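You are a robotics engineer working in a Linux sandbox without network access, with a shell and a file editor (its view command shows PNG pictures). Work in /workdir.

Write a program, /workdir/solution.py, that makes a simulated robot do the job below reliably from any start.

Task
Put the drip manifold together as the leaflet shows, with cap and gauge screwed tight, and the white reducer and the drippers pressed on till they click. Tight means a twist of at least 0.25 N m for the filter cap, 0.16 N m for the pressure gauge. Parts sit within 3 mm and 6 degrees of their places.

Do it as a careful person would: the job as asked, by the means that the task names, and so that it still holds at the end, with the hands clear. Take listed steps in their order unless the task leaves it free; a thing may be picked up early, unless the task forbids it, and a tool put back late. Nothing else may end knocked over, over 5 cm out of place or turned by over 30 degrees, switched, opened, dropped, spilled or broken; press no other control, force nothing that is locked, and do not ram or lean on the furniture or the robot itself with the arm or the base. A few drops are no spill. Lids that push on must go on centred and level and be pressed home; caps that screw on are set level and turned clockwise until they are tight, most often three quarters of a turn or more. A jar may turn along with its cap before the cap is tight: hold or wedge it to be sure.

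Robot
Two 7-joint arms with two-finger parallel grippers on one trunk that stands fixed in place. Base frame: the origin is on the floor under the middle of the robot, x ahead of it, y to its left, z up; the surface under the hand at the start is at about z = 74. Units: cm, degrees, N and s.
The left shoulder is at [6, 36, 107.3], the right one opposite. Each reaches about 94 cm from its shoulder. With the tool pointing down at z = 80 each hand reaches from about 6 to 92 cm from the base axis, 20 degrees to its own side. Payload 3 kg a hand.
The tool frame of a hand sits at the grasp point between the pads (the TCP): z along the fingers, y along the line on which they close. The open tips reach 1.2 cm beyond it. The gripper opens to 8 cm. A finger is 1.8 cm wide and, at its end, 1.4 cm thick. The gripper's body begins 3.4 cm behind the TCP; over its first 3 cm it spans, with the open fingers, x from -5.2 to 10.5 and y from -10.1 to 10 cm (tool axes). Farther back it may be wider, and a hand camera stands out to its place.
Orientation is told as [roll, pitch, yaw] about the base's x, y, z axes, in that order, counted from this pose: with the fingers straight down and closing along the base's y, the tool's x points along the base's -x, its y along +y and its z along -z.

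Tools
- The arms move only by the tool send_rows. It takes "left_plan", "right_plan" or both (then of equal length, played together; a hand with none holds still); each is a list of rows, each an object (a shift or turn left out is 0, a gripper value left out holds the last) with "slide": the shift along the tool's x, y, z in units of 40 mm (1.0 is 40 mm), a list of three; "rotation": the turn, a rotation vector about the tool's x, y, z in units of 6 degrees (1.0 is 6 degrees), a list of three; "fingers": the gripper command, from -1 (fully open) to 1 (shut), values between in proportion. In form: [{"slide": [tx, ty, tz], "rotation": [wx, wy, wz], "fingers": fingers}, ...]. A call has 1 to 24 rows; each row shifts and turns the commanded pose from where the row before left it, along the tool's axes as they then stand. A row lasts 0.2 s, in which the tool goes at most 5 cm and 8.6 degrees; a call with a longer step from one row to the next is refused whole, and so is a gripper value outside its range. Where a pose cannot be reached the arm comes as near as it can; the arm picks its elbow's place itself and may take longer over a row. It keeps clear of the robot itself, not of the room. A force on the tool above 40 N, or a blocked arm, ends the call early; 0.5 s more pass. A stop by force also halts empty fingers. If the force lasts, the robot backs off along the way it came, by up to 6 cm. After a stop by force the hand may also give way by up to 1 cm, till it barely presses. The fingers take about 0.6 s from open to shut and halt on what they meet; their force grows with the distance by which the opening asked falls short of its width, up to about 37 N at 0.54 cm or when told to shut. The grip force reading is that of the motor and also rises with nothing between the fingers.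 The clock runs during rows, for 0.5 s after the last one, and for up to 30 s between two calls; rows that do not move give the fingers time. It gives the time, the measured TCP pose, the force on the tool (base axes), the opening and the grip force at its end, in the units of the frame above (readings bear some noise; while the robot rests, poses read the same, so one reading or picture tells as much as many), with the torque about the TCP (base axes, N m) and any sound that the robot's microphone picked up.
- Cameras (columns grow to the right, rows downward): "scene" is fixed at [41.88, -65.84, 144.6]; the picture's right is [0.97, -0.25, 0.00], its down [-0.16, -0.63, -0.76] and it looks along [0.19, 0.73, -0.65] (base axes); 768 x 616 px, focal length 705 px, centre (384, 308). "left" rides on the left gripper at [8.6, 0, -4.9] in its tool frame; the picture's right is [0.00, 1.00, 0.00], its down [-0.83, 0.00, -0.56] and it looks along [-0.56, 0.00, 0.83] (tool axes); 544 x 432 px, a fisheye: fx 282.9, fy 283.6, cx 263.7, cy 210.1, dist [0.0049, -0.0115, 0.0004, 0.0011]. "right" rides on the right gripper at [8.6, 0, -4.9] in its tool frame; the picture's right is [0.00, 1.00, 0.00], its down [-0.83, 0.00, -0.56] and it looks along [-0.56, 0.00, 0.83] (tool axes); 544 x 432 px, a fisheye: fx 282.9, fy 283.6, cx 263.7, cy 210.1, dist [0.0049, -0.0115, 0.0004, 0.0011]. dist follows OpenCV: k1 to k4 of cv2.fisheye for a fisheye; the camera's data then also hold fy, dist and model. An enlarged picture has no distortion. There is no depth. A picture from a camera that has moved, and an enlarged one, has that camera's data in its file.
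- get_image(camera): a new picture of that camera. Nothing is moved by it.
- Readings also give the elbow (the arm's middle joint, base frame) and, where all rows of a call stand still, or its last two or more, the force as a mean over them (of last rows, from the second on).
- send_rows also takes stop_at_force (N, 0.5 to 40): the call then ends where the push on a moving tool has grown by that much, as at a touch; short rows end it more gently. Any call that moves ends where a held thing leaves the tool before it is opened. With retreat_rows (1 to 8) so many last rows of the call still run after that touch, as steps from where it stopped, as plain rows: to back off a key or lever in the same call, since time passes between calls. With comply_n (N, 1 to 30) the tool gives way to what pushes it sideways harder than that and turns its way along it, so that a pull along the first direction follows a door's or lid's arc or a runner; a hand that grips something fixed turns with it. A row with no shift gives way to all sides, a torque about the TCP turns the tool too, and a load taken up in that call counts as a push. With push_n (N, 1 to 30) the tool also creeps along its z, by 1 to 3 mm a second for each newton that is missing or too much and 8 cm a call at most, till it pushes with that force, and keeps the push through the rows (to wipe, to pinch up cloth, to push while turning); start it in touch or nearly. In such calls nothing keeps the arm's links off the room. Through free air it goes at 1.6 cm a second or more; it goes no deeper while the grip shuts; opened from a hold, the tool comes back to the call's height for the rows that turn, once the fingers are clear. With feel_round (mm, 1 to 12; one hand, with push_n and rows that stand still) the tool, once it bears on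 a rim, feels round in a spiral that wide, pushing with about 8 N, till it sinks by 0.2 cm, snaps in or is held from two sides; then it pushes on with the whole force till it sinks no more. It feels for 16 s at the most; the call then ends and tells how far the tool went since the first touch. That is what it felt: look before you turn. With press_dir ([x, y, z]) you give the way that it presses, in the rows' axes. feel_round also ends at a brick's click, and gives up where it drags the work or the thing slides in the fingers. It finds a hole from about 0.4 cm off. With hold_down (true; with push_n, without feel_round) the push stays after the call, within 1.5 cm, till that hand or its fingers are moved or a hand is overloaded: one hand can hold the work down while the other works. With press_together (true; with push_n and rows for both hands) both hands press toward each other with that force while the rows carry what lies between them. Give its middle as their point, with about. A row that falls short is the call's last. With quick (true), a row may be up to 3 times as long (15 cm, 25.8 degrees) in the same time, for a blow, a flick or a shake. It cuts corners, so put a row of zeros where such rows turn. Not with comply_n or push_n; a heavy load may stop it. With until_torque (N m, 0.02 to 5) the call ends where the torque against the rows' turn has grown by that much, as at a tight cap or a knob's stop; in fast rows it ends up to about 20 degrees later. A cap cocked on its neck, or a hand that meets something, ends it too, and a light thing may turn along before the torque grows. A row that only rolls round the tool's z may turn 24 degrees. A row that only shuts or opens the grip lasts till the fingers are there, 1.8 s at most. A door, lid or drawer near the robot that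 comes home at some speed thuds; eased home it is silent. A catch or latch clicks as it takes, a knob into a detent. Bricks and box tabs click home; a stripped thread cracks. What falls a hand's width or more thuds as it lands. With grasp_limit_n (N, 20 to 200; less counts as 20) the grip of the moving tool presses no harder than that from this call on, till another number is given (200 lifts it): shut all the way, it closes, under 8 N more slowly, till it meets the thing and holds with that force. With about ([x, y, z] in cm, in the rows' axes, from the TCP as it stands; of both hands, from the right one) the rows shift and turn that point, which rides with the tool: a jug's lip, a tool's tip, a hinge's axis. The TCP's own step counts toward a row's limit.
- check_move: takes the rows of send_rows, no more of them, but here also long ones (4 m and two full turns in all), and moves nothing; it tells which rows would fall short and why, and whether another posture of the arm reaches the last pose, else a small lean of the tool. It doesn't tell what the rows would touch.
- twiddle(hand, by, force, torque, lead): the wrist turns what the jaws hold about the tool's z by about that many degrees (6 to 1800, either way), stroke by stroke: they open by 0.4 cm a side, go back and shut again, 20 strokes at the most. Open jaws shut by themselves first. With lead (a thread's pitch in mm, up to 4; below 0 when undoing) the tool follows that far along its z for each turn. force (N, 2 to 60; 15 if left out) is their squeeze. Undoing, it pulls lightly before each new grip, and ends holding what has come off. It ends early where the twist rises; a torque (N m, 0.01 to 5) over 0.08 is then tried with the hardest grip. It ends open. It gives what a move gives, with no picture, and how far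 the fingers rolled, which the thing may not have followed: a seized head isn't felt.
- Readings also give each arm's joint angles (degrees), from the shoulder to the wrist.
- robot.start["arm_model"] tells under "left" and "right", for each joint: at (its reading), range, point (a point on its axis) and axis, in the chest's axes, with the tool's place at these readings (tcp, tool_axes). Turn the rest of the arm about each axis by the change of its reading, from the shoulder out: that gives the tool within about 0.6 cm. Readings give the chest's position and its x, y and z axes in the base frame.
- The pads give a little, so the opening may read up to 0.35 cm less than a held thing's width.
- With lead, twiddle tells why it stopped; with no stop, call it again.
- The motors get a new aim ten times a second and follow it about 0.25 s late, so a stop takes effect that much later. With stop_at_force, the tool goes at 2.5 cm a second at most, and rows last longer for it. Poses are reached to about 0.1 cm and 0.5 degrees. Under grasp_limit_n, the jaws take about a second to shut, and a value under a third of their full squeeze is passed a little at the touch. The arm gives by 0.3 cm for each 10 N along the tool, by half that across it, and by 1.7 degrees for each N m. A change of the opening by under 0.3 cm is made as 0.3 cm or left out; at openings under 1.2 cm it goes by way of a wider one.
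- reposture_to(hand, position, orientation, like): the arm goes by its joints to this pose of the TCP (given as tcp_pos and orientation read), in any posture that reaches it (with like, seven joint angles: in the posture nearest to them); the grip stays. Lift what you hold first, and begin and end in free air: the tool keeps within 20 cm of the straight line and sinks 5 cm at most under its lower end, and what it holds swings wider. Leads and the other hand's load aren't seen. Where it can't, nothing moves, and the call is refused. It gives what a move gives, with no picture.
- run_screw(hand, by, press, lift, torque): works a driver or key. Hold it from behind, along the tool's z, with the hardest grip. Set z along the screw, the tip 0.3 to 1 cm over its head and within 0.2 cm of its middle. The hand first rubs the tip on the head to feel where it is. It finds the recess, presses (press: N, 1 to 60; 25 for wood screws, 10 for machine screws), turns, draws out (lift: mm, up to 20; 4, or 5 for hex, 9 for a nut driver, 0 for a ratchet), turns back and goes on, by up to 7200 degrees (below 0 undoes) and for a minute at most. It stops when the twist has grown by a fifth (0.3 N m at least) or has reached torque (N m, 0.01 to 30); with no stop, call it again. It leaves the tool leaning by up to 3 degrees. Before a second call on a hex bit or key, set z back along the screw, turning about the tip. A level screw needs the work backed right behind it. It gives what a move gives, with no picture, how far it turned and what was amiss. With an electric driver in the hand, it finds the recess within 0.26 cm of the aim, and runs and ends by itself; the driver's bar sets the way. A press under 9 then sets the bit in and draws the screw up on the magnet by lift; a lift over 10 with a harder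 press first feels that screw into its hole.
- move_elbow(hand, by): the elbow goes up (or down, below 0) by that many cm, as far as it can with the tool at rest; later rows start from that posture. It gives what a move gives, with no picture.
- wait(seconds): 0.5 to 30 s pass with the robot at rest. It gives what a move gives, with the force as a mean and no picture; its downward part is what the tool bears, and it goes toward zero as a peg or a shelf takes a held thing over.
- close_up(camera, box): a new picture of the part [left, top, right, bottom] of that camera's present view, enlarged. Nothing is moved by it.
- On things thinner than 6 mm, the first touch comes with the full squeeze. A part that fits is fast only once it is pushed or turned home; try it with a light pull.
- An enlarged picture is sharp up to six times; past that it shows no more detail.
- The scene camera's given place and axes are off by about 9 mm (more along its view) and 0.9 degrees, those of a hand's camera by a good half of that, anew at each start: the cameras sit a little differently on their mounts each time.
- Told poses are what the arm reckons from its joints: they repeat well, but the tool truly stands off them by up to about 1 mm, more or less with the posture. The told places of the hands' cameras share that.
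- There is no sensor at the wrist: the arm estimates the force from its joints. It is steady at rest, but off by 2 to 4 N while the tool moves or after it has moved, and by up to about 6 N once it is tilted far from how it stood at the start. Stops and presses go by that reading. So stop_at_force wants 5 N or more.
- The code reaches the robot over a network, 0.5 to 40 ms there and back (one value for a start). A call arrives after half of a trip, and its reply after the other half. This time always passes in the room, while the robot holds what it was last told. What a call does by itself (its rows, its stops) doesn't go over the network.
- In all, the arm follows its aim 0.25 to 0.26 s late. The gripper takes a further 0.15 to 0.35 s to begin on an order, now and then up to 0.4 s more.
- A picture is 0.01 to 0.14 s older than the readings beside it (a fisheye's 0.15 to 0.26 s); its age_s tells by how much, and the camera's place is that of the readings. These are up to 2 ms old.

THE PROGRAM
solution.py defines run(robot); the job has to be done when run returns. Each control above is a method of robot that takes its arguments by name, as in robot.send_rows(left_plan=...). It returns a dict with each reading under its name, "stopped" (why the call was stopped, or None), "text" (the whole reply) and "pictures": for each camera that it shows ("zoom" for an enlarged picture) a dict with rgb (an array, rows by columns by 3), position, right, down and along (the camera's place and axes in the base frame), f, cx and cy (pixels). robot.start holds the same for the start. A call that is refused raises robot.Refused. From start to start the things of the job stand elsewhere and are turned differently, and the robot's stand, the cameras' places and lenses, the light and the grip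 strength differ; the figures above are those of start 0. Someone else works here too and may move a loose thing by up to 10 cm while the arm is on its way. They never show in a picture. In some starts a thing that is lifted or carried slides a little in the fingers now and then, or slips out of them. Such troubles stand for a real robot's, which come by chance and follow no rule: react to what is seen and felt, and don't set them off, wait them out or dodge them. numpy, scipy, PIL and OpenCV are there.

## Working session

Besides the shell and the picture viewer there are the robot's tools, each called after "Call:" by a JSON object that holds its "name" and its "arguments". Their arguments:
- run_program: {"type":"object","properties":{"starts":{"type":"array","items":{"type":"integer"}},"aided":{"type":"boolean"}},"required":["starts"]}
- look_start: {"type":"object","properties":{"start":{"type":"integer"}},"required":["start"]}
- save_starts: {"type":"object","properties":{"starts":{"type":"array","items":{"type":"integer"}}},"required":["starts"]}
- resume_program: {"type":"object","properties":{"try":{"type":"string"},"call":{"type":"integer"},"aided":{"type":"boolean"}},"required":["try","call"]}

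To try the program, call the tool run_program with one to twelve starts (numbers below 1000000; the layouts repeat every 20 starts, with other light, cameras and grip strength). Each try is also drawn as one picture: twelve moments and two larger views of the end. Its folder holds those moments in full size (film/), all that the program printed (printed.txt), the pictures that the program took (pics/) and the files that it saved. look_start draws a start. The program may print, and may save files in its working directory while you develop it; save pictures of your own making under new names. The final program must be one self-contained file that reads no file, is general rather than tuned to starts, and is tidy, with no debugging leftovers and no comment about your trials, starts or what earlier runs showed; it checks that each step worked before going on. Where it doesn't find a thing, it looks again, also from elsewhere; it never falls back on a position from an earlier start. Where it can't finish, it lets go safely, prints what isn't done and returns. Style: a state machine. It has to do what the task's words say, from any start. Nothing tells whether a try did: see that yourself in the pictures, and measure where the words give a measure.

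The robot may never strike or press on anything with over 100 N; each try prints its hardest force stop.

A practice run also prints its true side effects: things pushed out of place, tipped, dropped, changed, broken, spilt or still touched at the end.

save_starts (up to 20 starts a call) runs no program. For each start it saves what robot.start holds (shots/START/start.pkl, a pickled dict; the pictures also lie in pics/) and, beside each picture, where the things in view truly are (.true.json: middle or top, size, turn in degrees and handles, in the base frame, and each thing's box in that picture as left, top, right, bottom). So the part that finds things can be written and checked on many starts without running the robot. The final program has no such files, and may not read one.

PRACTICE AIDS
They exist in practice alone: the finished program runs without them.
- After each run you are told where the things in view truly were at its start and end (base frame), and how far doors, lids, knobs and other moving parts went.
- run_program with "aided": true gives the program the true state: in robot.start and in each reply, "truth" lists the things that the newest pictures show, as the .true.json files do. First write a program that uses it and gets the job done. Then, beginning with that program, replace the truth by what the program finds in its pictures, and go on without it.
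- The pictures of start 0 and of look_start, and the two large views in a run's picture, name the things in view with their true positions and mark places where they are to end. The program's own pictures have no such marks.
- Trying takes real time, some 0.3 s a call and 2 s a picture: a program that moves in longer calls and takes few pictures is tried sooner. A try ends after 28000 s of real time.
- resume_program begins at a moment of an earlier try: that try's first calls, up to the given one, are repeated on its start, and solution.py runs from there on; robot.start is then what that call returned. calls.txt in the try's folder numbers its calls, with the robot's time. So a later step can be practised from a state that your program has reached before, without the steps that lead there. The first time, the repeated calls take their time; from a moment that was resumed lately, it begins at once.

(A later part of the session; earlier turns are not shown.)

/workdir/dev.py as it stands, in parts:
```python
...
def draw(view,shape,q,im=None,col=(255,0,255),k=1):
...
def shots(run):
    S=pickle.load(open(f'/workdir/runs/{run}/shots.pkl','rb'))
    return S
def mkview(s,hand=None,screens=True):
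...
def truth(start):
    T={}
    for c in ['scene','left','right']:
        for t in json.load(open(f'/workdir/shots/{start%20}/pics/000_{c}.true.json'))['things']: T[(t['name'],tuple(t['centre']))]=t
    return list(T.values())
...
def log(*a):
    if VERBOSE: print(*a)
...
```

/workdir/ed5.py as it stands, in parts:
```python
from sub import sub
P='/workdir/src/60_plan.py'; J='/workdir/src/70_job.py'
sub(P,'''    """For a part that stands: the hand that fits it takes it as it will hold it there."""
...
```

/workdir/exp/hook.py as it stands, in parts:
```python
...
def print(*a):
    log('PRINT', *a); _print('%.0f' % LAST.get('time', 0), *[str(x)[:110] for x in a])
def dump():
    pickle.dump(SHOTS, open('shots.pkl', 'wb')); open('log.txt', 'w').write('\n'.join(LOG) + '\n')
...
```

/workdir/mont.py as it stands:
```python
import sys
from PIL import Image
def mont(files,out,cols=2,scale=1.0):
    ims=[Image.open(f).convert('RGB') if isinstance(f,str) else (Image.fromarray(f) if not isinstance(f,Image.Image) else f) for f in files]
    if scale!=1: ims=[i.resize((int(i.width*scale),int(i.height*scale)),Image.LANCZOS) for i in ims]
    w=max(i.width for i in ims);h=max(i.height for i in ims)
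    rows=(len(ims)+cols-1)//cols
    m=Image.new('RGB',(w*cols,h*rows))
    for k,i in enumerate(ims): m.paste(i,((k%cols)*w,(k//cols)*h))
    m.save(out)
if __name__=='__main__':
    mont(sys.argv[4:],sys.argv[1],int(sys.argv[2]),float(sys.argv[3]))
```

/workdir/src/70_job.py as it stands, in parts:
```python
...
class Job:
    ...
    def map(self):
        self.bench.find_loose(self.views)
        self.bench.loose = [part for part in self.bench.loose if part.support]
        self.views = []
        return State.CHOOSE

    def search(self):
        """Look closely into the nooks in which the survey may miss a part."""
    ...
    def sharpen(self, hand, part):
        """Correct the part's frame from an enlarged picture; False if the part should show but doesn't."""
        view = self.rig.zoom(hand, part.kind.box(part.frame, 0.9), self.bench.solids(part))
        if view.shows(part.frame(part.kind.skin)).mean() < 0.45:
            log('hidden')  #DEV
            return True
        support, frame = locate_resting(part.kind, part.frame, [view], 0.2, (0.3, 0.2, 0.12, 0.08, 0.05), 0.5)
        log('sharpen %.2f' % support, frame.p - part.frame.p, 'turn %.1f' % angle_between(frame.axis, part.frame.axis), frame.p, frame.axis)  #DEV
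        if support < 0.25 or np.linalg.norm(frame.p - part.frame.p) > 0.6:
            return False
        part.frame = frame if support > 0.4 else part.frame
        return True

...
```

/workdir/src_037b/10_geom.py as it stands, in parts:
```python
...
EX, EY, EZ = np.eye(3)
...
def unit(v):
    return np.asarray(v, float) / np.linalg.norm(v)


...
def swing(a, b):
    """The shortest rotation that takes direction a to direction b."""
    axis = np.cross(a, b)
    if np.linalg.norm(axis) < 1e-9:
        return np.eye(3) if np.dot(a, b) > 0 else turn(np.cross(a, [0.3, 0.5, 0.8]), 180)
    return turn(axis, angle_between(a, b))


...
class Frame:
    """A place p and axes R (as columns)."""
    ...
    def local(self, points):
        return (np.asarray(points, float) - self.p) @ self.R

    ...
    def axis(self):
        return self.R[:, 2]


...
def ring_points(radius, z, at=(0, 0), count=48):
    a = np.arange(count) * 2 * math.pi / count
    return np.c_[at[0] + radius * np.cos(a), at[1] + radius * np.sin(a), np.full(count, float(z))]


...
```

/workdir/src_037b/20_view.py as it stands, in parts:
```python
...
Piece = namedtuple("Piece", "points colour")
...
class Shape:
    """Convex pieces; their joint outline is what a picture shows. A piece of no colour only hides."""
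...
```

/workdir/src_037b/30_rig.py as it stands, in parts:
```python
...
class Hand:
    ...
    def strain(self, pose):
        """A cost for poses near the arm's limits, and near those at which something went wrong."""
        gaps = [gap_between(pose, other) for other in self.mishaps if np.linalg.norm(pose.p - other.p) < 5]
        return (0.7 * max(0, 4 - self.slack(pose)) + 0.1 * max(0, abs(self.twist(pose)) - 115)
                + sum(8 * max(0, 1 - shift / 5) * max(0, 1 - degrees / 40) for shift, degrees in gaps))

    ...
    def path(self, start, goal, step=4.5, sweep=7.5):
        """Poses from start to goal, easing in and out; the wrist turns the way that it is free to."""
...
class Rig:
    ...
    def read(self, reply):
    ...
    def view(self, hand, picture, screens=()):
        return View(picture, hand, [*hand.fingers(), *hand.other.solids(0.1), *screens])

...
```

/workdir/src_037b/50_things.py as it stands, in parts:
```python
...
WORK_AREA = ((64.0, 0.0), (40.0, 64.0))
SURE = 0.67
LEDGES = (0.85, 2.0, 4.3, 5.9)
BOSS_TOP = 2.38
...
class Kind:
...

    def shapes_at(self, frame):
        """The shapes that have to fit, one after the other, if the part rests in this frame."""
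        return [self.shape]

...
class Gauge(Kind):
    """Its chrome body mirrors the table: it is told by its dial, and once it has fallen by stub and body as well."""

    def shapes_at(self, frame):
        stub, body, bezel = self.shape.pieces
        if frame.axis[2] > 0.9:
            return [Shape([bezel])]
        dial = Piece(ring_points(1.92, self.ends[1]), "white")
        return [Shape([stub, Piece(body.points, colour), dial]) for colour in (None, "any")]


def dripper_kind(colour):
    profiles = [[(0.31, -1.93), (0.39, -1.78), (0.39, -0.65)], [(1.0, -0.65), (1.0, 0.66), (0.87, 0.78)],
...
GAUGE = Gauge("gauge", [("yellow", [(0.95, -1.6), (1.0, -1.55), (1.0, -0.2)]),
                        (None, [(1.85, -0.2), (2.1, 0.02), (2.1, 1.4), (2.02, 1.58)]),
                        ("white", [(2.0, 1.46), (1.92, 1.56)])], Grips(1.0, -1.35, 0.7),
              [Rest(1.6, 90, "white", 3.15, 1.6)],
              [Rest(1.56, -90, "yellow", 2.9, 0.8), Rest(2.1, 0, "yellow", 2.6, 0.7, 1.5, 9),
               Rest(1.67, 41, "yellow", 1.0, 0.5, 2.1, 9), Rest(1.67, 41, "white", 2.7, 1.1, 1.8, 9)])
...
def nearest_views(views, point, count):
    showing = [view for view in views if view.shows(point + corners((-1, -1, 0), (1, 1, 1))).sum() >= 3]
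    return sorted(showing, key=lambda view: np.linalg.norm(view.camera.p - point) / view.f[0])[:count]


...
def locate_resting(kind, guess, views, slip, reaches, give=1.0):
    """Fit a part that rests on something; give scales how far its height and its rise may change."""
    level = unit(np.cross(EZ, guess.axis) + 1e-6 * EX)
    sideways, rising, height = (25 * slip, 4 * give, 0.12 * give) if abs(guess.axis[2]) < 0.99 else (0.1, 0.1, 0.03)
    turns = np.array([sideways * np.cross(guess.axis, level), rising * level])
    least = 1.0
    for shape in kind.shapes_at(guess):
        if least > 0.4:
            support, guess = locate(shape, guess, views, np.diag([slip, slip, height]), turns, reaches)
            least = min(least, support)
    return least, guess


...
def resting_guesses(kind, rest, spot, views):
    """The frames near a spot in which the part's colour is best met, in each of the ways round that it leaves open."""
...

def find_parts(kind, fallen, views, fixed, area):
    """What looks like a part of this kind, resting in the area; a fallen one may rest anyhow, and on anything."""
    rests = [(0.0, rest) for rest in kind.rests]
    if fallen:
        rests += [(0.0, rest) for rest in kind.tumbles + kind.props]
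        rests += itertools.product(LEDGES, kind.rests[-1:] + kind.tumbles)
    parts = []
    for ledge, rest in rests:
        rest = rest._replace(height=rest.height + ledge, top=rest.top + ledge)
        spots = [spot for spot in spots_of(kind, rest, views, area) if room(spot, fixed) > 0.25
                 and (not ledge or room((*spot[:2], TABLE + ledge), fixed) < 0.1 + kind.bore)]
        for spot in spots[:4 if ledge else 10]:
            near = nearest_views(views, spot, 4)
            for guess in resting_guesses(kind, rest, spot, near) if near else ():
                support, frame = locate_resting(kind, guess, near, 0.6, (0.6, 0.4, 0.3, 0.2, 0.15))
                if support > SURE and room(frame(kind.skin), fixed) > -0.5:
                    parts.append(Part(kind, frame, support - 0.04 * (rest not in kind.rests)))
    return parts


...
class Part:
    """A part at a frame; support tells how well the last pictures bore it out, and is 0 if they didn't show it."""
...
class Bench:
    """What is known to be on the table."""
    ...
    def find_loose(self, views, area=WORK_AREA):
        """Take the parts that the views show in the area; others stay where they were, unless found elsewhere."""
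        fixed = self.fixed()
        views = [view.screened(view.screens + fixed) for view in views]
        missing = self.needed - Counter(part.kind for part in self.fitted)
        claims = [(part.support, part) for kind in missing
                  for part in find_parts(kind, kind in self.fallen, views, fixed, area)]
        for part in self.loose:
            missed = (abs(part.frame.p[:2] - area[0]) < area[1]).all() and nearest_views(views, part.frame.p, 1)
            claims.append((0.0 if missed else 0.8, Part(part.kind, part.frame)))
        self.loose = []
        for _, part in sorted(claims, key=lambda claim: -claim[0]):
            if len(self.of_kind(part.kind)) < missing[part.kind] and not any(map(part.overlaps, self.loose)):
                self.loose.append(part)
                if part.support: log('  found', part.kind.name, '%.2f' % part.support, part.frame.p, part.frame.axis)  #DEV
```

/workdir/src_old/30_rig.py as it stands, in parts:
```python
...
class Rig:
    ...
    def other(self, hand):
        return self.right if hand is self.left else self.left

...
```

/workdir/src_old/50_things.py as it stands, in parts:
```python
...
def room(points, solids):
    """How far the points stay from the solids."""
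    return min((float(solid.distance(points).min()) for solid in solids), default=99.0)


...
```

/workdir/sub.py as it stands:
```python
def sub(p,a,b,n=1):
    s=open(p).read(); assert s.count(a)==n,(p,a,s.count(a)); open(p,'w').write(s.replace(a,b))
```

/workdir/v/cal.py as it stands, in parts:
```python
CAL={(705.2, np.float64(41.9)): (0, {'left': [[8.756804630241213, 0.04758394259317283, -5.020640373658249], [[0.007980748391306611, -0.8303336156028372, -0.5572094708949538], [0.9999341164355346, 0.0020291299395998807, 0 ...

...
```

```bash
cd /workdir; sed 's/ F\[[^]]*\] M\[[^]]*\]//; s/ J\[[^]]*\]//' runs/038_start402/log.txt | awk '($1+0>=240 && $1+0<=345) || ($1+0>=640 && $1+0<=750)' | cut -c1-170 | grep -v "found [rygcfs][eia][dlepra]\| move \|green" | head -120; echo; sed 's/ F\[[^]]*\] M\[[^]]*\]//; s/ J\[[^]]*\]//' runs/038_start405/log.txt | awk '($1+0>=153 && $1+0<=256)' | cut -c1-170 | grep -v "found [rygcfs][eia][dlepra]\|green" | head -70
```

```text
 240.8 PRINT TEST drop at [72.19 36.85 79.94] [ 0.14 -0.14  0.98] up 4.2
 242.6 grip 6.0 L [72.27 36.74 81.08] y-48 t11 w6.02
 246.5 == CHOOSE gauge
 246.5 chosen gauge BRING left c3.2 [69.01 39.15 76.6 ] y-0 t0 l0 w6.20 span4.20 seat left t0 c3.2 n29
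 246.5 == LOOK gauge
 254.7   found gauge 0.75 [69.84 41.2  76.16] [-0.97  0.26  0.03]
 254.7 sharpen 0.75 [0.02 0.01 0.07] turn 1.8 [69.86 41.22 76.24] [-0.97  0.25 -0.  ]
 254.7 == CHOOSE gauge
 254.7 chosen gauge SET_DOWN left c0.2 [69.18 41.39 76.23] y-15 t0 l0 w5.60 span4.20 
 254.7 == LOOK gauge
 261.0   found gauge 0.88 [69.83 41.23 76.17] [-0.97  0.25  0.  ]
 261.0 sharpen 0.78 [-0.    0.02  0.1 ] turn 0.8 [69.83 41.25 76.26] [-0.97  0.25 -0.01]
 261.0 planned gauge SET_DOWN left c0.2 [69.15 41.43 76.25] y-15 t0 l0 w5.60 span4.20 
 261.0 == PICK gauge
 264.6 sharpen 0.64 [ 0.07 -0.04 -0.16] turn 5.3 [69.9  41.21 76.1 ] [-0.96  0.27  0.08]
 268.4 feel L [69.22 41.4  76.18] y-15 t-0 w5.61 short 0.07 
 272.5 grip 0.0 L [69.22 41.4  76.18] y-15 t-0 w4.11
 274.6 == SET_DOWN gauge
 283.1 feel L [44.7  24.2  76.25] y-165 t-5 w4.11 short 0.16 stopped in row 8 (left hand): the force on the tool changed by as much
 284.4 feel L [44.71 24.2  76.26] y-165 t-5 w4.11 short 0.17 stopped in row 2 (left hand): the force on the tool changed by as much
 286.2 grip 5.6 L [44.72 24.2  76.26] y-165 t-5 w5.61
 288.3 == CHOOSE gauge
 288.3 chosen gauge HAND_OVER left c5.5 [42.72 23.67 76.25] y15 t0 l0 w4.00 span2.00 seat right t0 c2.6 n29
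 288.3 == LOOK gauge
 295.9   found gauge 0.71 [43.95 23.85 76.03] [0.99 0.15 0.01]
 295.9 sharpen 0.60 [-0.06  0.13 -0.04] turn 6.8 [43.89 23.99 75.98] [0.96 0.27 0.  ]
 295.9 planned gauge HAND_OVER left c5.4 [42.59 23.63 75.98] y15 t0 l0 w4.00 span2.00 seat right t0 c2.6 n29
 295.9 == PICK gauge
 299.4 sharpen 0.73 [ 0.01 -0.01  0.06] turn 4.6 [43.9  23.97 76.05] [0.96 0.26 0.08]
 303.2 feel L [42.66 23.66 75.96] y16 t-0 w4.05 short 0.08 
 305.0 grip 0.0 L [42.66 23.66 75.97] y15 t0 w1.90
 307.1 == HAND_OVER gauge
 318.1   in hand fits [0.91, 0.47, 0.89, 0.88, 0.9, 0.91, 0.92, 0.91, 0.33]
 318.1 by taker 0.94 [ 0.18  0.05 -0.17] turn 6.9 [-1.1   0.03 -0.25] [-1.   -0.01  0.04]
 318.1 gap between hands -0.09
 322.0 feel R [47.99 -1.4  82.54] y90 t-50 w5.61 short 0.02 
 323.8 grip 0.0 R [48.   -1.37 82.58] y90 t-50 w4.11
 324.9 grip 4.1 L [48.08  0.08 80.97] y-90 t-43 w4.08
 334.6 untwist L [62.99 49.97 98.03] y-0 t-0 w7.99
 334.6 == BRING gauge
 339.9   in hand fits [1.0, 0.19, 1.0, 0.75, 0.41, 0.44, 1.0, 0.56, 0.26]
 339.9 in hand 1.03 [-0.03  0.   -0.02] turn 0.5 [-0.    0.    0.99] [ 0.01  0.   -1.  ]
 343.5 feel R [69.02 -9.17 82.7 ] y-152 t0 w4.11 short 0.53 stopped in row 6 (right hand): the force on the tool changed by as muc
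 344.9 feel R [69.   -9.18 82.67] y-152 t0 w4.11 short 0.51 stopped in row 4 (right hand): the force on the tool changed by as muc
 344.9 bears at 0.70
 344.9 PRINT TEST seated, setbacks 0.75
 640.7 PRINT TEST drop at [48.97 16.4  80.17] [-0.02  0.33  0.94] up 4.3
 642.6 grip 6.0 R [48.97 16.56 81.33] y93 t19 w6.02
 646.4 == CHOOSE gauge
 646.4 chosen gauge BRING right c2.5 [48.03 13.26 76.6 ] y15 t0 l0 w6.20 span4.20 seat right t0 c2.5 n29
 646.4 == LOOK gauge
 655.7   found gauge 0.81 [49.13 14.21 75.67] [ 0.06 -0.72  0.69]
 655.7 sharpen 0.68 [ 0.01 -0.06  0.11] turn 1.6 [49.14 14.15 75.78] [ 0.04 -0.71  0.7 ]
 655.7 == CHOOSE gauge
 655.7 chosen gauge BRING left c9.8 [49.18 13.44 76.48] y-87 t30 l0 w6.20 span4.20 seat left t-16 c6.9 n20
 655.7 == LOOK gauge
 668.2   found gauge 0.91 [49.14 14.09 75.79] [ 0.05 -0.78  0.62]
 668.2 sharpen 0.81 [0.03 0.03 0.11] turn 0.9 [49.17 14.11 75.9 ] [ 0.05 -0.79  0.61]
 668.2 planned gauge SET_DOWN left c0.2 [49.21 13.56 76.33] y-86 t0 l0 w5.60 span4.20 
 668.2 == PICK gauge
 672.8 sharpen 0.66 [-0.12  0.03 -0.08] turn 5.1 [49.05 14.15 75.82] [ 0.05 -0.74  0.67]
 676.6 feel L [49.15 13.61 76.3 ] y-86 t0 w5.61 short 0.07 
 680.8 grip 0.0 L [49.15 13.61 76.3 ] y-86 t0 w4.11
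 683.0 == SET_DOWN gauge
 687.9 feel L [43.95 20.69 76.58] y-90 t-24 w4.11 short 0.10 stopped in row 8 (left hand): the force on the tool changed by as much
 689.7 grip 5.6 L [43.95 20.69 76.58] y-90 t-24 w5.64
 691.9 == CHOOSE gauge
 691.9 chosen gauge BRING right c3.9 [43.95 20.59 76.84] y90 t-24 l0 w6.20 span4.20 seat right t0 c2.6 n29
 691.9 == LOOK gauge
 701.8   found gauge 0.76 [43.96 20.25 75.65] [ 0.   -0.72  0.69]
 701.8 sharpen 0.54 [ 0.01 -0.04  0.08] turn 1.1 [43.97 20.21 75.73] [-0.02 -0.72  0.69]
 701.8 planned gauge BRING right c7.3 [43.95 19.49 76.43] y-92 t46 l-0 w6.17 span4.17 seat right t0 c2.6 n29
 701.8 == PICK gauge
 711.1 sharpen 0.60 [ 0.03 -0.04  0.02] turn 6.8 [44.   20.17 75.75] [-0.  -0.8  0.6]
 714.9 feel R [44.06 19.4  76.43] y-90 t46 w6.19 short 0.08 
 716.8 grip 0.0 R [44.06 19.4  76.42] y-90 t46 w4.11
 718.9 == BRING gauge
 730.9   in hand fits [1.0, 0.73, 1.0, 0.59, 0.92, 0.66, 0.94, 1.0, 0.27]
 730.9 in hand 1.03 [-0.03 -0.    0.05] turn 3.4 [ 0.01 -0.    1.07] [-0.06 -0.   -1.  ]
 734.4 feel R [69.14 -9.12 82.99] y-152 t-3 w4.11 short 0.76 stopped in row 6 (right hand): the force on the tool changed by as muc
 735.8 feel R [69.15 -9.1  82.54] y-152 t-3 w4.11 short 0.31 stopped in row 5 (right hand): the force on the tool changed by as muc
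 736.7 feel R [69.13 -9.1  82.53] y-152 t-3 w4.11 short 0.30 
 736.7 bears at 0.49
 736.7 == SCREW gauge
 746.8 stroke 280 total 280 R [69.01 -9.08 82.38] y-72 t-3 w4.11 
 749.1 grip 5.0 R [69.01 -9.08 82.37] y-73 t-3 w5.03

 154.4 grip 6.0 L [50.21 35.86 76.9 ] y-49 t34 w6.01
 158.2 move L [50.19 35.89 81.88] y-49 t34 w6.01  
 158.2 == CHOOSE gauge
 158.2 chosen gauge BRING left c7.3 [52.66 40.63 76.6 ] y-0 t-8 l0 w6.20 span4.20 seat left t-8 c7.3 n12
 158.2 == LOOK gauge
 162.0 move L [53.12 40.66 87.55] y6 t15 w8.00  
 166.6 move L [52.76 40.09 87.58] y-84 t15 w8.00  
 166.6   found gauge 0.86 [50.17 36.11 75.79] [ 0.54 -0.57  0.62]
 166.6 sharpen 0.79 [0.04 0.03 0.09] turn 0.5 [50.2  36.14 75.88] [ 0.54 -0.58  0.61]
 166.6 == CHOOSE gauge
 166.6 chosen gauge BRING left c9.9 [50.74 35.56 76.49] y-47 t44 l-0 w6.20 span4.20 seat left t-8 c7.3 n12
 166.6 == LOOK gauge
 171.7 move L [50.44 35.72 87.85] y-60 t15 w8.00  
 171.7   found gauge 0.89 [50.18 36.08 75.77] [ 0.54 -0.57  0.62]
 171.7 sharpen 0.70 [ 0.01 -0.04 -0.  ] turn 0.6 [50.2  36.04 75.77] [ 0.54 -0.58  0.61]
 171.7 planned gauge BRING left c9.9 [50.74 35.46 76.38] y-47 t44 l0 w6.20 span4.20 seat left t-8 c7.3 n12
 171.7 == PICK gauge
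 175.8 move L [50.79 35.41 79.89] y-47 t44 w6.10  
 175.8 sharpen 0.61 [-0.05  0.02 -0.06] turn 0.5 [50.15 36.06 75.71] [ 0.54 -0.58  0.6 ]
 177.0 move L [50.67 35.49 79.28] y-47 t44 w6.10  
 179.5 feel L [50.66 35.47 76.37] y-47 t44 w6.10 short 0.03 
 182.7 grip 0.0 L [50.69 35.44 76.37] y-47 t44 w4.12
 184.8 move L [50.7  35.4  79.88] y-47 t44 w4.12  
 184.8 == BRING gauge
 186.4 move L [46.72 33.33 80.25] y-42 t41 w3.26 stopped in row 4 (left hand): the held thing left the tool; the commanded pose is now the measured one OFF 46.21 84.6
 186.4 PRINT trouble in BRING: the gauge slipped out of the fingers
 186.4 == RECOVER gauge
 187.1 grip 0.0 L [46.73 33.31 80.26] y-42 t41 w1.91
 192.1 move L [62.95 49.92 98.08] y0 t0 w0.00  
 192.1 PRINT trouble in RECOVER: the gauge slipped out of the fingers
 192.1 == RECOVER gauge
 192.8 grip 0.0 L [62.95 49.92 98.08] y0 t0 w0.00
 192.8 == SURVEY gauge
 204.4 == MAP gauge
 204.4   found gauge 1.00 [44.95 36.2  75.6 ] [-0. -0.  1.]
 204.4 == CHOOSE gauge
 204.4 chosen gauge BRING left c7.3 [44.95 36.2  76.6 ] y-0 t-8 l0 w6.20 span4.20 seat left t-8 c7.3 n12
 204.4 == LOOK gauge
 235.3 move L [45.41 36.19 87.59] y0 t15 w8.00  
 235.3   found gauge 0.92 [44.95 36.23 75.6 ] [-0. -0.  1.]
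 235.3 sharpen 0.59 [-0.03  0.    0.02] turn 0.0 [44.92 36.24 75.62] [-0. -0.  1.]
 235.3 planned gauge BRING left c7.3 [44.92 36.24 76.62] y-0 t-8 l0 w6.20 span4.20 seat left t-8 c7.3 n12
 235.3 == PICK gauge
 238.8 move L [44.95 36.31 80.11] y-0 t-8 w6.10  
 238.8 sharpen 0.99 [ 0.51  0.05 -0.11] turn 0.1 [45.43 36.28 75.51] [ 0. -0.  1.]
 240.0 move L [45.38 36.29 79.51] y0 t-8 w6.10  
 242.5 feel L [45.39 36.26 76.63] y0 t-8 w6.10 short 0.05 
 244.6 grip 0.0 L [45.4  36.24 76.63] y-0 t-8 w4.14
 246.7 move L [45.42 36.23 80.13] y-0 t-8 w4.12  
 246.7 == BRING gauge
 251.1 move L [79.01  0.91 86.15] y29 t-8 w4.11  
 251.1   in hand fits [0.93, 0.24, 0.62, 0.93, 0.45, 0.65, 0.61, 0.93, 0.32]
 251.1 in hand 0.96 [ 0.4  -0.   -0.01] turn 2.8 [0.53 0.   1.09] [-0.1  0.  -1. ]
 253.4 move L [79.46  1.09 83.68] y29 t-6 w4.11  
 255.3 feel L [79.4   1.04 82.53] y29 t-6 w4.11 short 0.22 stopped in row 7 (left hand): the force on the tool changed by as much
```

```bash
cd /workdir; grep -B1 "238.8 sharpen\|235.3 sharpen" runs/038_start405/log.txt | cut -c1-100; cat > t45.py <<'EOF'
from dev import *
import re
S=shots('038_start405')
L=open('runs/038_start405/log.txt').read().splitlines()
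ims=[]
for k,l in enumerate(L):
    if l.startswith(' 238.8 sharpen') or l.startswith(' 235.3 sharpen'):
        i=int(re.search(r'pic (\d+)',L[k-1]).group(1)); v=mkview(S[i])
        for p in ((44.92,36.24,75.62),(45.43,36.28,75.51)):
            f=Frame(p); sh=GAUGE.shapes_at(f)[0]
            im=draw(v,sh,v.camera.local(f(sh.points))); ims.append(cv2.resize(im,(450,450))[...,::-1].copy())
        w=np.clip(v.map('white')*100+50,0,255).astype(np.uint8); ims.append(cv2.resize(cv2.merge([w]*3),(450,450)))
mont(ims,'v/a.png',3,1)
EOF
python3 t45.py
```

```text
   [pic 42 left zoom<sharpen<look]
 235.3 sharpen 0.59 [-0.03  0.    0.02] turn 0.0 [44.92 36.24 75.62] [-0. -0.  1.]
--
   [pic 43 left zoom<sharpen<pick]
 238.8 sharpen 0.99 [ 0.51  0.05 -0.11] turn 0.1 [45.43 36.28 75.51] [ 0. -0.  1.]
```

View /workdir/v/a.png

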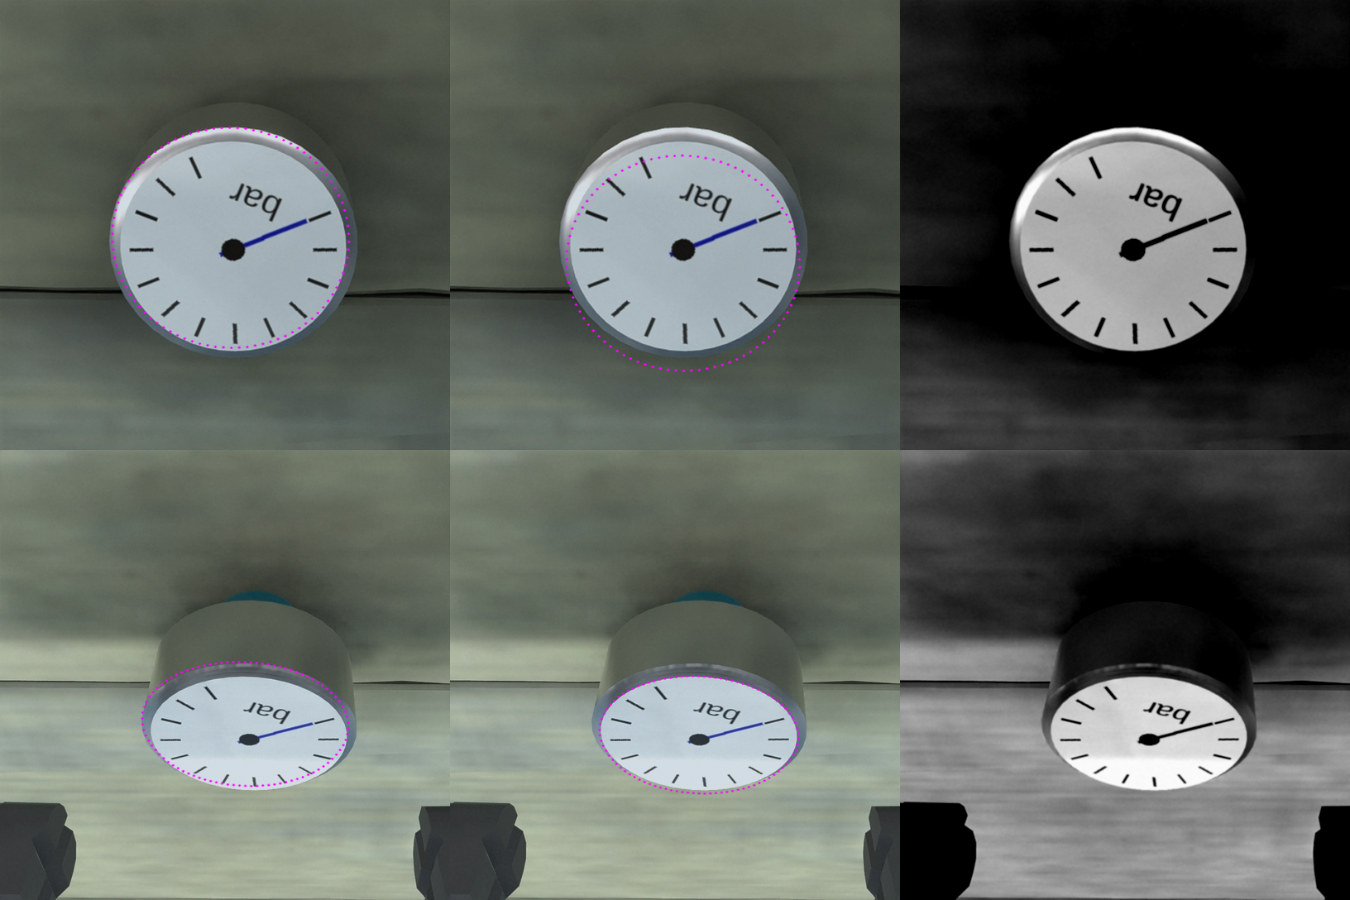

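```bash
cd /workdir; cat > t46.py <<'EOF'
import glob,re,numpy as np,collections
R=collections.defaultdict(list)
for f in sorted(glob.glob('runs/03*/log.txt'))+sorted(glob.glob('runs/029*/log.txt')):
    kind=None;st=None
    for l in open(f):
        m=re.search(r'planned (\w+ ?\w*?) (BRING|SET_DOWN|HAND_OVER)',l)
        if m: kind=m.group(1)
        m=re.search(r'== (\w+)',l)
        if m: st=m.group(1)
        m=re.search(r'sharpen ([\d.]+) \[([^\]]*)\] turn ([\d.]+) \[([^\]]*)\] \[([^\]]*)\]',l)
        if m and st=='PICK':
            sh=np.array(m.group(2).split(),float); ax=np.array(m.group(5).split(),float)
            R[(kind.split()[-1],'up' if ax[2]>0.9 else 'not')].append((float(m.group(1)),np.linalg.norm(sh),f.split('/')[1]))
for k,v in R.items():
    s=np.array([x[0] for x in v]); d=np.array([x[1] for x in v]); ok=s>0.15
    print(k,len(v),'support pct',np.percentile(s[ok],[0,5,25,50]).round(2),'shift pct',np.percentile(d[ok],[50,75,90,95,100]).round(2),'low',np.sort(s)[:6])
print([(round(a,2),round(b,2),c) for a,b,c in R[('gauge','up')] if b>0.25])
EOF
python3 t46.py | sed 's/np.float64//g'
```

```text
('filter', 'up') 25 support pct [0.94 0.94 0.97 0.98] shift pct [0.11 0.14 0.15 0.16 0.17] low [0.94 0.94 0.95 0.96 0.97 0.97]
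('seal', 'up') 49 support pct [1. 1. 1. 1.] shift pct [0.05 0.06 0.07 0.07 0.09] low [0. 1. 1. 1. 1. 1.]
('cap', 'up') 22 support pct [0.93 0.95 0.99 0.99] shift pct [0.04 0.05 0.07 0.07 0.09] low [0.93 0.95 0.96 0.99 0.99 0.99]
('gauge', 'up') 34 support pct [0.43 0.45 0.58 0.68] shift pct [0.09 0.13 0.32 0.49 0.52] low [0.43 0.44 0.46 0.48 0.49 0.51]
('reducer', 'not') 27 support pct [0.91 0.91 0.97 0.99] shift pct [0.06 0.08 0.09 0.1  0.47] low [0.91 0.91 0.91 0.94 0.95 0.96]
('dripper', 'not') 136 support pct [0.93 0.98 1.   1.  ] shift pct [0.08 0.11 0.12 0.13 0.2 ] low [0.   0.   0.93 0.96 0.97 0.97]
('filter', 'not') 5 support pct [0.93 0.93 0.95 0.95] shift pct [0.1  0.11 0.2  0.24 0.27] low [0.93 0.95 0.95 0.96 0.98]
('cap', 'not') 2 support pct [0.46 0.49 0.59 0.72] shift pct [0.09 0.12 0.13 0.13 0.14] low [0.46 0.99]
('gauge', 'not') 28 support pct [0.55 0.56 0.6  0.64] shift pct [0.07 0.1  0.15 0.17 0.23] low [0.55 0.56 0.56 0.57 0.6  0.6 ]
[(0.46, (0.28), '031_start311'), (0.69, (0.34), '035_start341'), (0.81, (0.49), '038_start405'), (0.99, (0.52), '038_start405'), (0.51, (0.49), '038_start405')]
```

```bash
cd /workdir; cat > t47.py <<'EOF'
from dev import *
import re,os
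D=[]
if os.path.exists('v/gz.pkl'): D=pickle.load(open('v/gz.pkl','rb'))
else:
  for f in sorted(glob.glob('runs/0[23]*/log.txt')):
    run=f.split('/')[1]; start=int(run.split('start')[1])
    if not os.path.exists(f'runs/{run}/shots.pkl'): continue
    g=[t for t in truth(start) if 'gauge' in t['name']]
    if not g: continue
    c=np.array(g[0]['centre']); L=open(f).read().splitlines(); S=None; st=None
    for k,l in enumerate(L):
        m=re.search(r'== (\w+) (.*)',l)
        if m: st=m.groups()
        m=re.search(r'sharpen ([\d.]+) \[([^\]]*)\] turn ([\d.]+) \[([^\]]*)\] \[([^\]]*)\]',l)
        if m and 'gauge' in st[1]:
            p=np.array(m.group(4).split(),float); sh=np.array(m.group(2).split(),float)
            if np.linalg.norm(p-c)<0.8 and float(m.group(5).split()[2])>0.9:
                S=S or shots(run); i=int(re.search(r'pic (\d+)',L[k-1]).group(1))
                D.append((run,st[0],S[i],p-sh,c, S[i-1] if st[0]=='LOOK' else None))
  pickle.dump(D,open('v/gz.pkl','wb'))
print(len(D))
stub,body,bezel=GAUGE.shape.pieces
def dial(r,z,c='white'): return Piece(ring_points(r,z),c)
A=Piece(body.points,'any'); N=Piece(body.points,None)
opts={'now':[Shape([bezel])],'dial':[Shape([dial(1.92,1.56)])],'dial1.88':[Shape([dial(1.88,1.56)])],'dial any':[Shape([dial(1.92,1.56,'any')])],'dial1.88 any':[Shape([dial(1.88,1.56,'any')])],
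 'body+dial':[Shape([stub,A,dial(1.92,1.56)])],'body+dial1.88':[Shape([stub,A,dial(1.88,1.56)])],'shaded':[GAUGE.shaded]}
V=[mkview(d[2]) for d in D]
for name,shapes in opts.items():
    GAUGE.shapes_at=lambda f:shapes
    out=[]
    for d,v in zip(D,V):
        s,f=locate_resting(GAUGE,Frame(d[3]),[v],0.2,(0.3,0.2,0.12,0.08,0.05),0.5)
        s2,f2=locate_resting(GAUGE,Frame(d[3]+(1.5,1.0,0)),[v],0.2,(0.3,0.2,0.12,0.08,0.05),0.5)
        out.append((d[1]=='PICK',s,np.linalg.norm((f.p-d[4])[:2]),s2))
    o=np.array(out)
    for k in (0,1):
        m=o[:,0]==k; print('%-14s'%name,'PICK' if k else 'LOOK',m.sum(),'support',np.percentile(o[m,1],[0,10,50]).round(2),'err',np.percentile(o[m,2],[50,90,100]).round(2),'moved support max %.2f'%o[m,3].max())
EOF
OMP_NUM_THREADS=1 python3 t47.py
```

```text
Traceback (most recent call last):
  File "/workdir/t47.py", line 16, in <module>
    if m and 'gauge' in st[1]:
                        ~~^^^
TypeError: 'NoneType' object is not subscriptable
```

```bash
cd /workdir; sed -i "s/if m and 'gauge' in st\[1\]:/if m and st and 'gauge' in st[1]:/" t47.py; OMP_NUM_THREADS=1 python3 t47.py
```

```text
64
now            LOOK 32 support [0.57 0.58 0.66] err [0.11 0.14 0.16] moved support max 0.13
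now            PICK 32 support [0.43 0.51 0.69] err [0.15 0.37 0.45] moved support max 0.21
dial           LOOK 32 support [0.46 0.52 0.83] err [0.1  0.19 0.24] moved support max 0.18
dial           PICK 32 support [0.89 0.89 0.97] err [0.13 0.17 0.22] moved support max 0.22
dial1.88       LOOK 32 support [0.41 0.68 0.84] err [0.06 0.15 0.21] moved support max 0.22
dial1.88       PICK 32 support [0.84 0.89 0.97] err [0.07 0.1  0.15] moved support max 0.26
dial any       LOOK 32 support [0.48 0.52 0.74] err [0.11 0.24 0.26] moved support max 0.28
dial any       PICK 32 support [0.88 0.91 0.98] err [0.13 0.17 0.21] moved support max 0.34
dial1.88 any   LOOK 32 support [0.49 0.55 0.84] err [0.07 0.19 0.3 ] moved support max 0.33
dial1.88 any   PICK 32 support [0.88 0.9  0.97] err [0.06 0.1  0.15] moved support max 0.38
body+dial      LOOK 32 support [0.34 0.49 0.78] err [0.08 0.15 0.19] moved support max 0.16
body+dial      PICK 32 support [0.44 0.47 0.65] err [0.1  0.17 0.21] moved support max 0.21
body+dial1.88  LOOK 32 support [0.67 0.74 0.8 ] err [0.06 0.12 0.17] moved support max 0.18
body+dial1.88  PICK 32 support [0.45 0.58 0.64] err [0.07 0.11 0.13] moved support max 0.21
shaded         LOOK 32 support [0.46 0.52 0.58] err [0.09 0.15 0.16] moved support max 0.27
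shaded         PICK 32 support [0.6  0.69 0.79] err [0.08 0.13 0.14] moved support max 0.30
```

```bash
cd /workdir; cat > t48.py <<'EOF'
exec(open('t47.py').read().split("opts=")[0])
opts={'now':[Shape([bezel])]}
for r in (1.84,1.86,1.88,1.90): opts['dial%.2f'%r]=[Shape([dial(r,1.56)])]
opts['dial1.87 z1.6']=[Shape([dial(1.87,1.6)])]
opts['dial1.87 z1.52']=[Shape([dial(1.87,1.52)])]
opts['body+dial1.87']=[Shape([stub,A,dial(1.87,1.56)])]
V=[mkview(d[2]) for d in D]; W=[mkview(d[5]) if d[5] else None for d in D]
surv={}
for d in D:
    if d[0] not in surv and len(surv)<24:
        S=shots(d[0]); last={s['cam']:s['mount'] for s in S}
        vs=[]
        for s in S[:20]:
            if s.get('model')=='fisheye' and s['who'][1] in('survey','calibrate','__init__') or s['who'][0]=='__init__':
                s=dict(s,mount=last[s['cam']]); vs.append(mkview(s))
        surv[d[0]]=(nearest_views(vs,d[4],4),d[4])
rng=np.random.default_rng(0); J=rng.normal(0,0.15,(200,3))*(1,1,0)
for name,shapes in opts.items():
    GAUGE.shapes_at=lambda f:shapes
    out=[]
    for i,(d,v,w) in enumerate(zip(D,V,W)):
        s,f=locate_resting(GAUGE,Frame(d[3]),[v],0.2,(0.3,0.2,0.12,0.08,0.05),0.5)
        out.append((d[1]=='PICK',s,np.linalg.norm((f.p-d[4])[:2])))
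        if w and w.lens is not None:
            s,f=locate_resting(GAUGE,Frame(d[4]+J[i]),[w],0.6,(0.6,0.4,0.3,0.2,0.15)); out.append((2,s,np.linalg.norm((f.p-d[4])[:2])))
    for i,(vs,c) in enumerate(surv.values()):
        s,f=locate_resting(GAUGE,Frame(c+J[i]),vs,0.6,(0.6,0.4,0.3,0.2,0.15)); out.append((3,s,np.linalg.norm((f.p-c)[:2])))
    o=np.array(out)
    for k in range(4):
        m=o[:,0]==k; print('%-14s'%name,['LOOK','PICK','wide','surv'][k],m.sum(),'support',np.percentile(o[m,1],[0,10,50]).round(2),'err',np.percentile(o[m,2],[50,90,100]).round(2))
EOF
OMP_NUM_THREADS=1 python3 t48.py
```

```text
64
now            LOOK 32 support [0.57 0.58 0.66] err [0.11 0.14 0.16]
now            PICK 32 support [0.43 0.51 0.69] err [0.15 0.37 0.45]
now            wide 32 support [0.88 0.92 0.98] err [0.09 0.13 0.15]
now            surv 24 support [0.25 0.89 1.  ] err [0.09 0.17 0.61]
dial1.84       LOOK 32 support [0.4  0.42 0.44] err [0.11 0.21 0.26]
dial1.84       PICK 32 support [0.42 0.54 0.94] err [0.12 0.19 0.23]
dial1.84       wide 32 support [0.47 0.47 0.53] err [0.21 0.33 0.36]
dial1.84       surv 24 support [0.16 0.45 0.63] err [0.16 0.28 0.44]
dial1.86       LOOK 32 support [0.41 0.49 0.56] err [0.09 0.18 0.23]
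dial1.86       PICK 32 support [0.8  0.89 0.97] err [0.1  0.15 0.22]
dial1.86       wide 32 support [0.48 0.5  0.57] err [0.18 0.3  0.33]
dial1.86       surv 24 support [0.18 0.53 0.69] err [0.13 0.26 0.47]
dial1.88       LOOK 32 support [0.41 0.68 0.84] err [0.06 0.15 0.21]
dial1.88       PICK 32 support [0.84 0.89 0.97] err [0.07 0.1  0.15]
dial1.88       wide 32 support [0.46 0.54 0.6 ] err [0.19 0.28 0.29]
dial1.88       surv 24 support [0.21 0.6  0.75] err [0.13 0.23 0.5 ]
dial1.90       LOOK 32 support [0.43 0.7  0.85] err [0.07 0.14 0.26]
dial1.90       PICK 32 support [0.88 0.89 0.97] err [0.07 0.12 0.15]
dial1.90       wide 32 support [0.52 0.58 0.64] err [0.13 0.25 0.27]
dial1.90       surv 24 support [0.23 0.68 0.8 ] err [0.12 0.21 0.52]
dial1.87 z1.6  LOOK 32 support [0.52 0.65 0.77] err [0.07 0.14 0.18]
dial1.87 z1.6  PICK 32 support [0.86 0.89 0.97] err [0.09 0.14 0.2 ]
dial1.87 z1.6  wide 32 support [0.48 0.51 0.58] err [0.2  0.3  0.32]
dial1.87 z1.6  surv 24 support [0.21 0.58 0.71] err [0.14 0.25 0.48]
dial1.87 z1.52 LOOK 32 support [0.4  0.51 0.59] err [0.09 0.19 0.28]
dial1.87 z1.52 PICK 32 support [0.73 0.89 0.97] err [0.07 0.11 0.16]
dial1.87 z1.52 wide 32 support [0.44 0.51 0.56] err [0.17 0.28 0.3 ]
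dial1.87 z1.52 surv 24 support [0.19 0.54 0.71] err [0.13 0.25 0.48]
body+dial1.87  LOOK 32 support [0.54 0.64 0.78] err [0.07 0.12 0.18]
body+dial1.87  PICK 32 support [0.45 0.54 0.65] err [0.07 0.12 0.14]
body+dial1.87  wide 32 support [0.48 0.6  0.68] err [0.08 0.13 0.25]
body+dial1.87  surv 24 support [0.18 0.67 0.73] err [0.09 0.14 0.62]
```

```bash
cd /workdir; cat > ed6.py <<'EOF'
from sub import sub
T='/workdir/src/50_things.py'; J='/workdir/src/70_job.py'; R='/workdir/src/30_rig.py'
sub(T,'''    def shapes_at(self, frame):
        """The shapes that have to fit, one after the other, if the part rests in this frame."""
''','''    def shapes_at(self, frame, enlarged):
        """The shapes that have to fit, one after the other, if the part rests in this frame."""
''')
sub(T,'''    """Its chrome body mirrors the table: it is told by its dial, and once it has fallen by stub and body as well."""

    def shapes_at(self, frame):
        stub, body, bezel = self.shape.pieces
        if frame.axis[2] > 0.9:
            return [Shape([bezel])]
        dial = Piece(ring_points(1.92, self.ends[1]), "white")
''','''    """Its chrome body mirrors the table: it is told by its dial, and once it has fallen by stub and body as well.

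    Only an enlarged picture parts the dial from the bright bezel round it.
    """

    def shapes_at(self, frame, enlarged):
        stub, body, bezel = self.shape.pieces
        dial = Piece(ring_points(1.89 if enlarged else 1.92, self.ends[1]), "white")
        if frame.axis[2] > 0.9:
            return [Shape([dial if enlarged else bezel])]
''')
sub(T,'''    for shape in kind.shapes_at(guess):
''','''    for shape in kind.shapes_at(guess, all(view.lens is None for view in views)):
''')
sub(T,'''def find_parts(kind, fallen, views, fixed, area):
''','''def confirm(kind, guess, views, fixed, doubt):
    """The part that the views show near a guessed frame, with its support less the doubt; None if they show none."""
    support, frame = locate_resting(kind, guess, views, 0.6, (0.6, 0.4, 0.3, 0.2, 0.15))
    return Part(kind, frame, support - doubt) if support > SURE and room(frame(kind.skin), fixed) > -0.5 else None


def find_parts(kind, fallen, views, fixed, area):
''')
sub(T,'''            for guess in resting_guesses(kind, rest, spot, near) if near else ():
                support, frame = locate_resting(kind, guess, near, 0.6, (0.6, 0.4, 0.3, 0.2, 0.15))
                if support > SURE and room(frame(kind.skin), fixed) > -0.5:
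                    parts.append(Part(kind, frame, support - 0.04 * (rest not in kind.rests)))
    return parts
''','''            parts += [confirm(kind, guess, near, fixed, DOUBT * (rest not in kind.rests))
                      for guess in (resting_guesses(kind, rest, spot, near) if near else ())]
    return list(filter(None, parts))
''')
sub(T,'''SURE = 0.67
''','''SURE, DOUBT = 0.67, 0.04
''')
sub(T,'''            missed = (abs(part.frame.p[:2] - area[0]) < area[1]).all() and nearest_views(views, part.frame.p, 1)
            claims.append((0.0 if missed else 0.8, Part(part.kind, part.frame)))
''','''            near = (abs(part.frame.p[:2] - area[0]) < area[1]).all() and nearest_views(views, part.frame.p, 4)
            seen = near and confirm(part.kind, part.frame, near, fixed, 2 * DOUBT)
            claims.append((seen.support, seen) if seen else (0.0 if near else 0.8, Part(part.kind, part.frame)))
''')
sub(J,'''        if support < 0.25 or np.linalg.norm(frame.p - part.frame.p) > 0.6:
            return False
        part.frame = frame if support > 0.4 else part.frame
''','''        if support < 0.33 or np.linalg.norm(frame.p - part.frame.p) > 0.6:
            return False
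        part.frame = frame
''')
sub(R,'''if np.linalg.norm(pose.p - other.p) < 5]''','''if np.linalg.norm(pose.p - other.p) < 8]''')
sub(R,'''max(0, 1 - shift / 5) * max''','''(1 - shift / 8) * max''')
EOF
python3 ed6.py; cat > t49.py <<'EOF'
from dev import *
import re
for run in ('038_start400','038_start402','038_start407','038_start405'):
    S=shots(run); L=open(f'runs/{run}/log.txt').read().splitlines(); o=[]
    for k,l in enumerate(L):
        m=re.search(r'sharpen ([\d.]+) \[([^\]]*)\] turn ([\d.]+) \[([^\]]*)\] \[([^\]]*)\]',l)
        if m:
            p=np.array(m.group(4).split(),float); sh=np.array(m.group(2).split(),float); ax=unit(np.array(m.group(5).split(),float))
            v=mkview(S[int(re.search(r'pic (\d+)',L[k-1]).group(1))])
            s,f=locate_resting(GAUGE,Frame(p-sh,swing(EZ,ax)),[v],0.2,(0.3,0.2,0.12,0.08,0.05),0.5)
            o.append('%s%s>%.2f(%.2f)'%('u' if ax[2]>0.9 else 't',m.group(1),s,np.linalg.norm(f.p-p+sh)))
    print(run,' '.join(o))
S=shots('038_start400')
for group in ([93],[94],[95],[102],[103]):
    V=[mkview(S[i]) for i in group]
    b=Bench([GAUGE]); b.manifold=Frame(*S[93]['manifold']); b.fallen={GAUGE}; b.loose=[Part(GAUGE,Frame((51.44,14.64,75.93), swing(EZ,unit([-0.46,0.6,0.66]))))]
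    b.find_loose(V,((51.4,14.6),(14,14))); print(group,[(round(p.support,2),p.frame.p,p.frame.axis) for p in b.loose])
EOF
OMP_NUM_THREADS=1 python3 t49.py
```

```text
038_start400 u0.61>0.42(0.15) u0.57>0.92(0.12) t0.62>0.57(0.13) t0.66>0.76(0.18) t0.60>0.61(0.11) t0.56>0.57(0.07) t0.74>0.77(0.17) t0.55>0.60(0.11) t0.58>0.58(0.14) t0.81>0.81(0.07) t0.76>0.75(0.09) t0.75>0.82(0.09) t0.62>0.74(0.20) t0.65>0.63(0.07) t0.67>0.61(0.14) t0.67>0.74(0.21) t0.56>0.57(0.09) u0.54>0.91(0.11) u0.63>0.82(0.10) u0.62>0.87(0.15) t0.82>0.72(0.16) t0.65>0.60(0.13) t0.65>0.65(0.08) t0.65>0.60(0.09) t0.71>0.75(0.19) t0.60>0.55(0.02) t0.82>0.71(0.18) t0.75>0.66(0.09) t0.81>0.66(0.10) t0.54>0.56(0.09) t0.74>0.63(0.10)
038_start402 u0.78>0.57(0.09) u0.68>0.86(0.13) t0.77>0.76(0.04) t0.81>0.80(0.25) t0.67>0.68(0.18) t0.78>0.71(0.20) t0.80>0.79(0.17) t0.62>0.62(0.09) t0.75>0.75(0.08) t0.78>0.79(0.15) t0.64>0.65(0.15) t0.60>0.60(0.14) t0.73>0.74(0.05) t0.68>0.65(0.04) t0.77>0.78(0.20) t0.73>0.73(0.13) t0.80>0.82(0.14) t0.81>0.81(0.19) t0.61>0.60(0.04) u0.64>0.91(0.09) u0.68>0.84(0.10) u0.80>1.00(0.11) t0.81>0.65(0.05) t0.83>0.82(0.07) t0.57>0.59(0.12) t0.74>0.67(0.14) t0.83>0.73(0.16) t0.56>0.60(0.09) t0.68>0.71(0.21) t0.81>0.80(0.20) t0.66>0.65(0.14) t0.54>0.56(0.15) t0.60>0.64(0.14)
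038_start407 u0.74>0.82(0.10) u0.80>0.96(0.11) t0.76>0.76(0.11) t0.77>0.78(0.20) t0.73>0.70(0.05) t0.82>0.72(0.17) t0.82>0.74(0.16) t0.60>0.58(0.07) u0.78>0.48(0.11) u0.76>0.90(0.10) u0.60>1.00(0.16) t0.68>0.67(0.16) t0.76>0.78(0.24) t0.67>0.74(0.04) t0.54>0.52(0.04) t0.80>0.76(0.11) t0.63>0.68(0.10) u0.67>0.86(0.11) u0.61>0.87(0.11) u0.68>0.93(0.12) t0.70>0.70(0.08) t0.83>0.81(0.13) t0.63>0.62(0.04) t0.74>0.79(0.13) t0.74>0.68(0.08) t0.65>0.62(0.07) u0.77>0.86(0.10) u0.73>0.82(0.08) u0.83>0.88(0.12)
038_start405 u0.58>1.00(0.08) u0.81>1.00(0.11) t0.86>0.82(0.13) t0.66>0.73(0.09) t0.65>0.59(0.09) t0.79>0.78(0.16) t0.70>0.81(0.15) t0.61>0.64(0.10) u0.59>0.88(0.11) u0.99>1.00(0.14) u0.62>0.90(0.08) u0.70>0.91(0.07) u0.51>1.00(0.14) t0.76>0.68(0.16) t0.66>0.71(0.13) t0.62>0.60(0.09) t0.71>0.68(0.07) t0.68>0.81(0.18) t0.64>0.61(0.09)
[93] [(np.float64(0.64), array([51.389, 14.71 , 75.858]), array([-0.492,  0.53 ,  0.69 ]))]
[94] [(np.float64(0.7), array([51.355, 14.597, 75.895]), array([-0.498,  0.564,  0.659]))]
[95] [(np.float64(0.77), array([51.408, 14.664, 75.903]), array([-0.466,  0.582,  0.667]))]
[102] [(np.float64(0.69), array([51.381, 14.705, 75.876]), array([-0.494,  0.536,  0.684]))]
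[103] [(np.float64(0.69), array([51.339, 14.608, 75.911]), array([-0.52 ,  0.562,  0.643]))]
```

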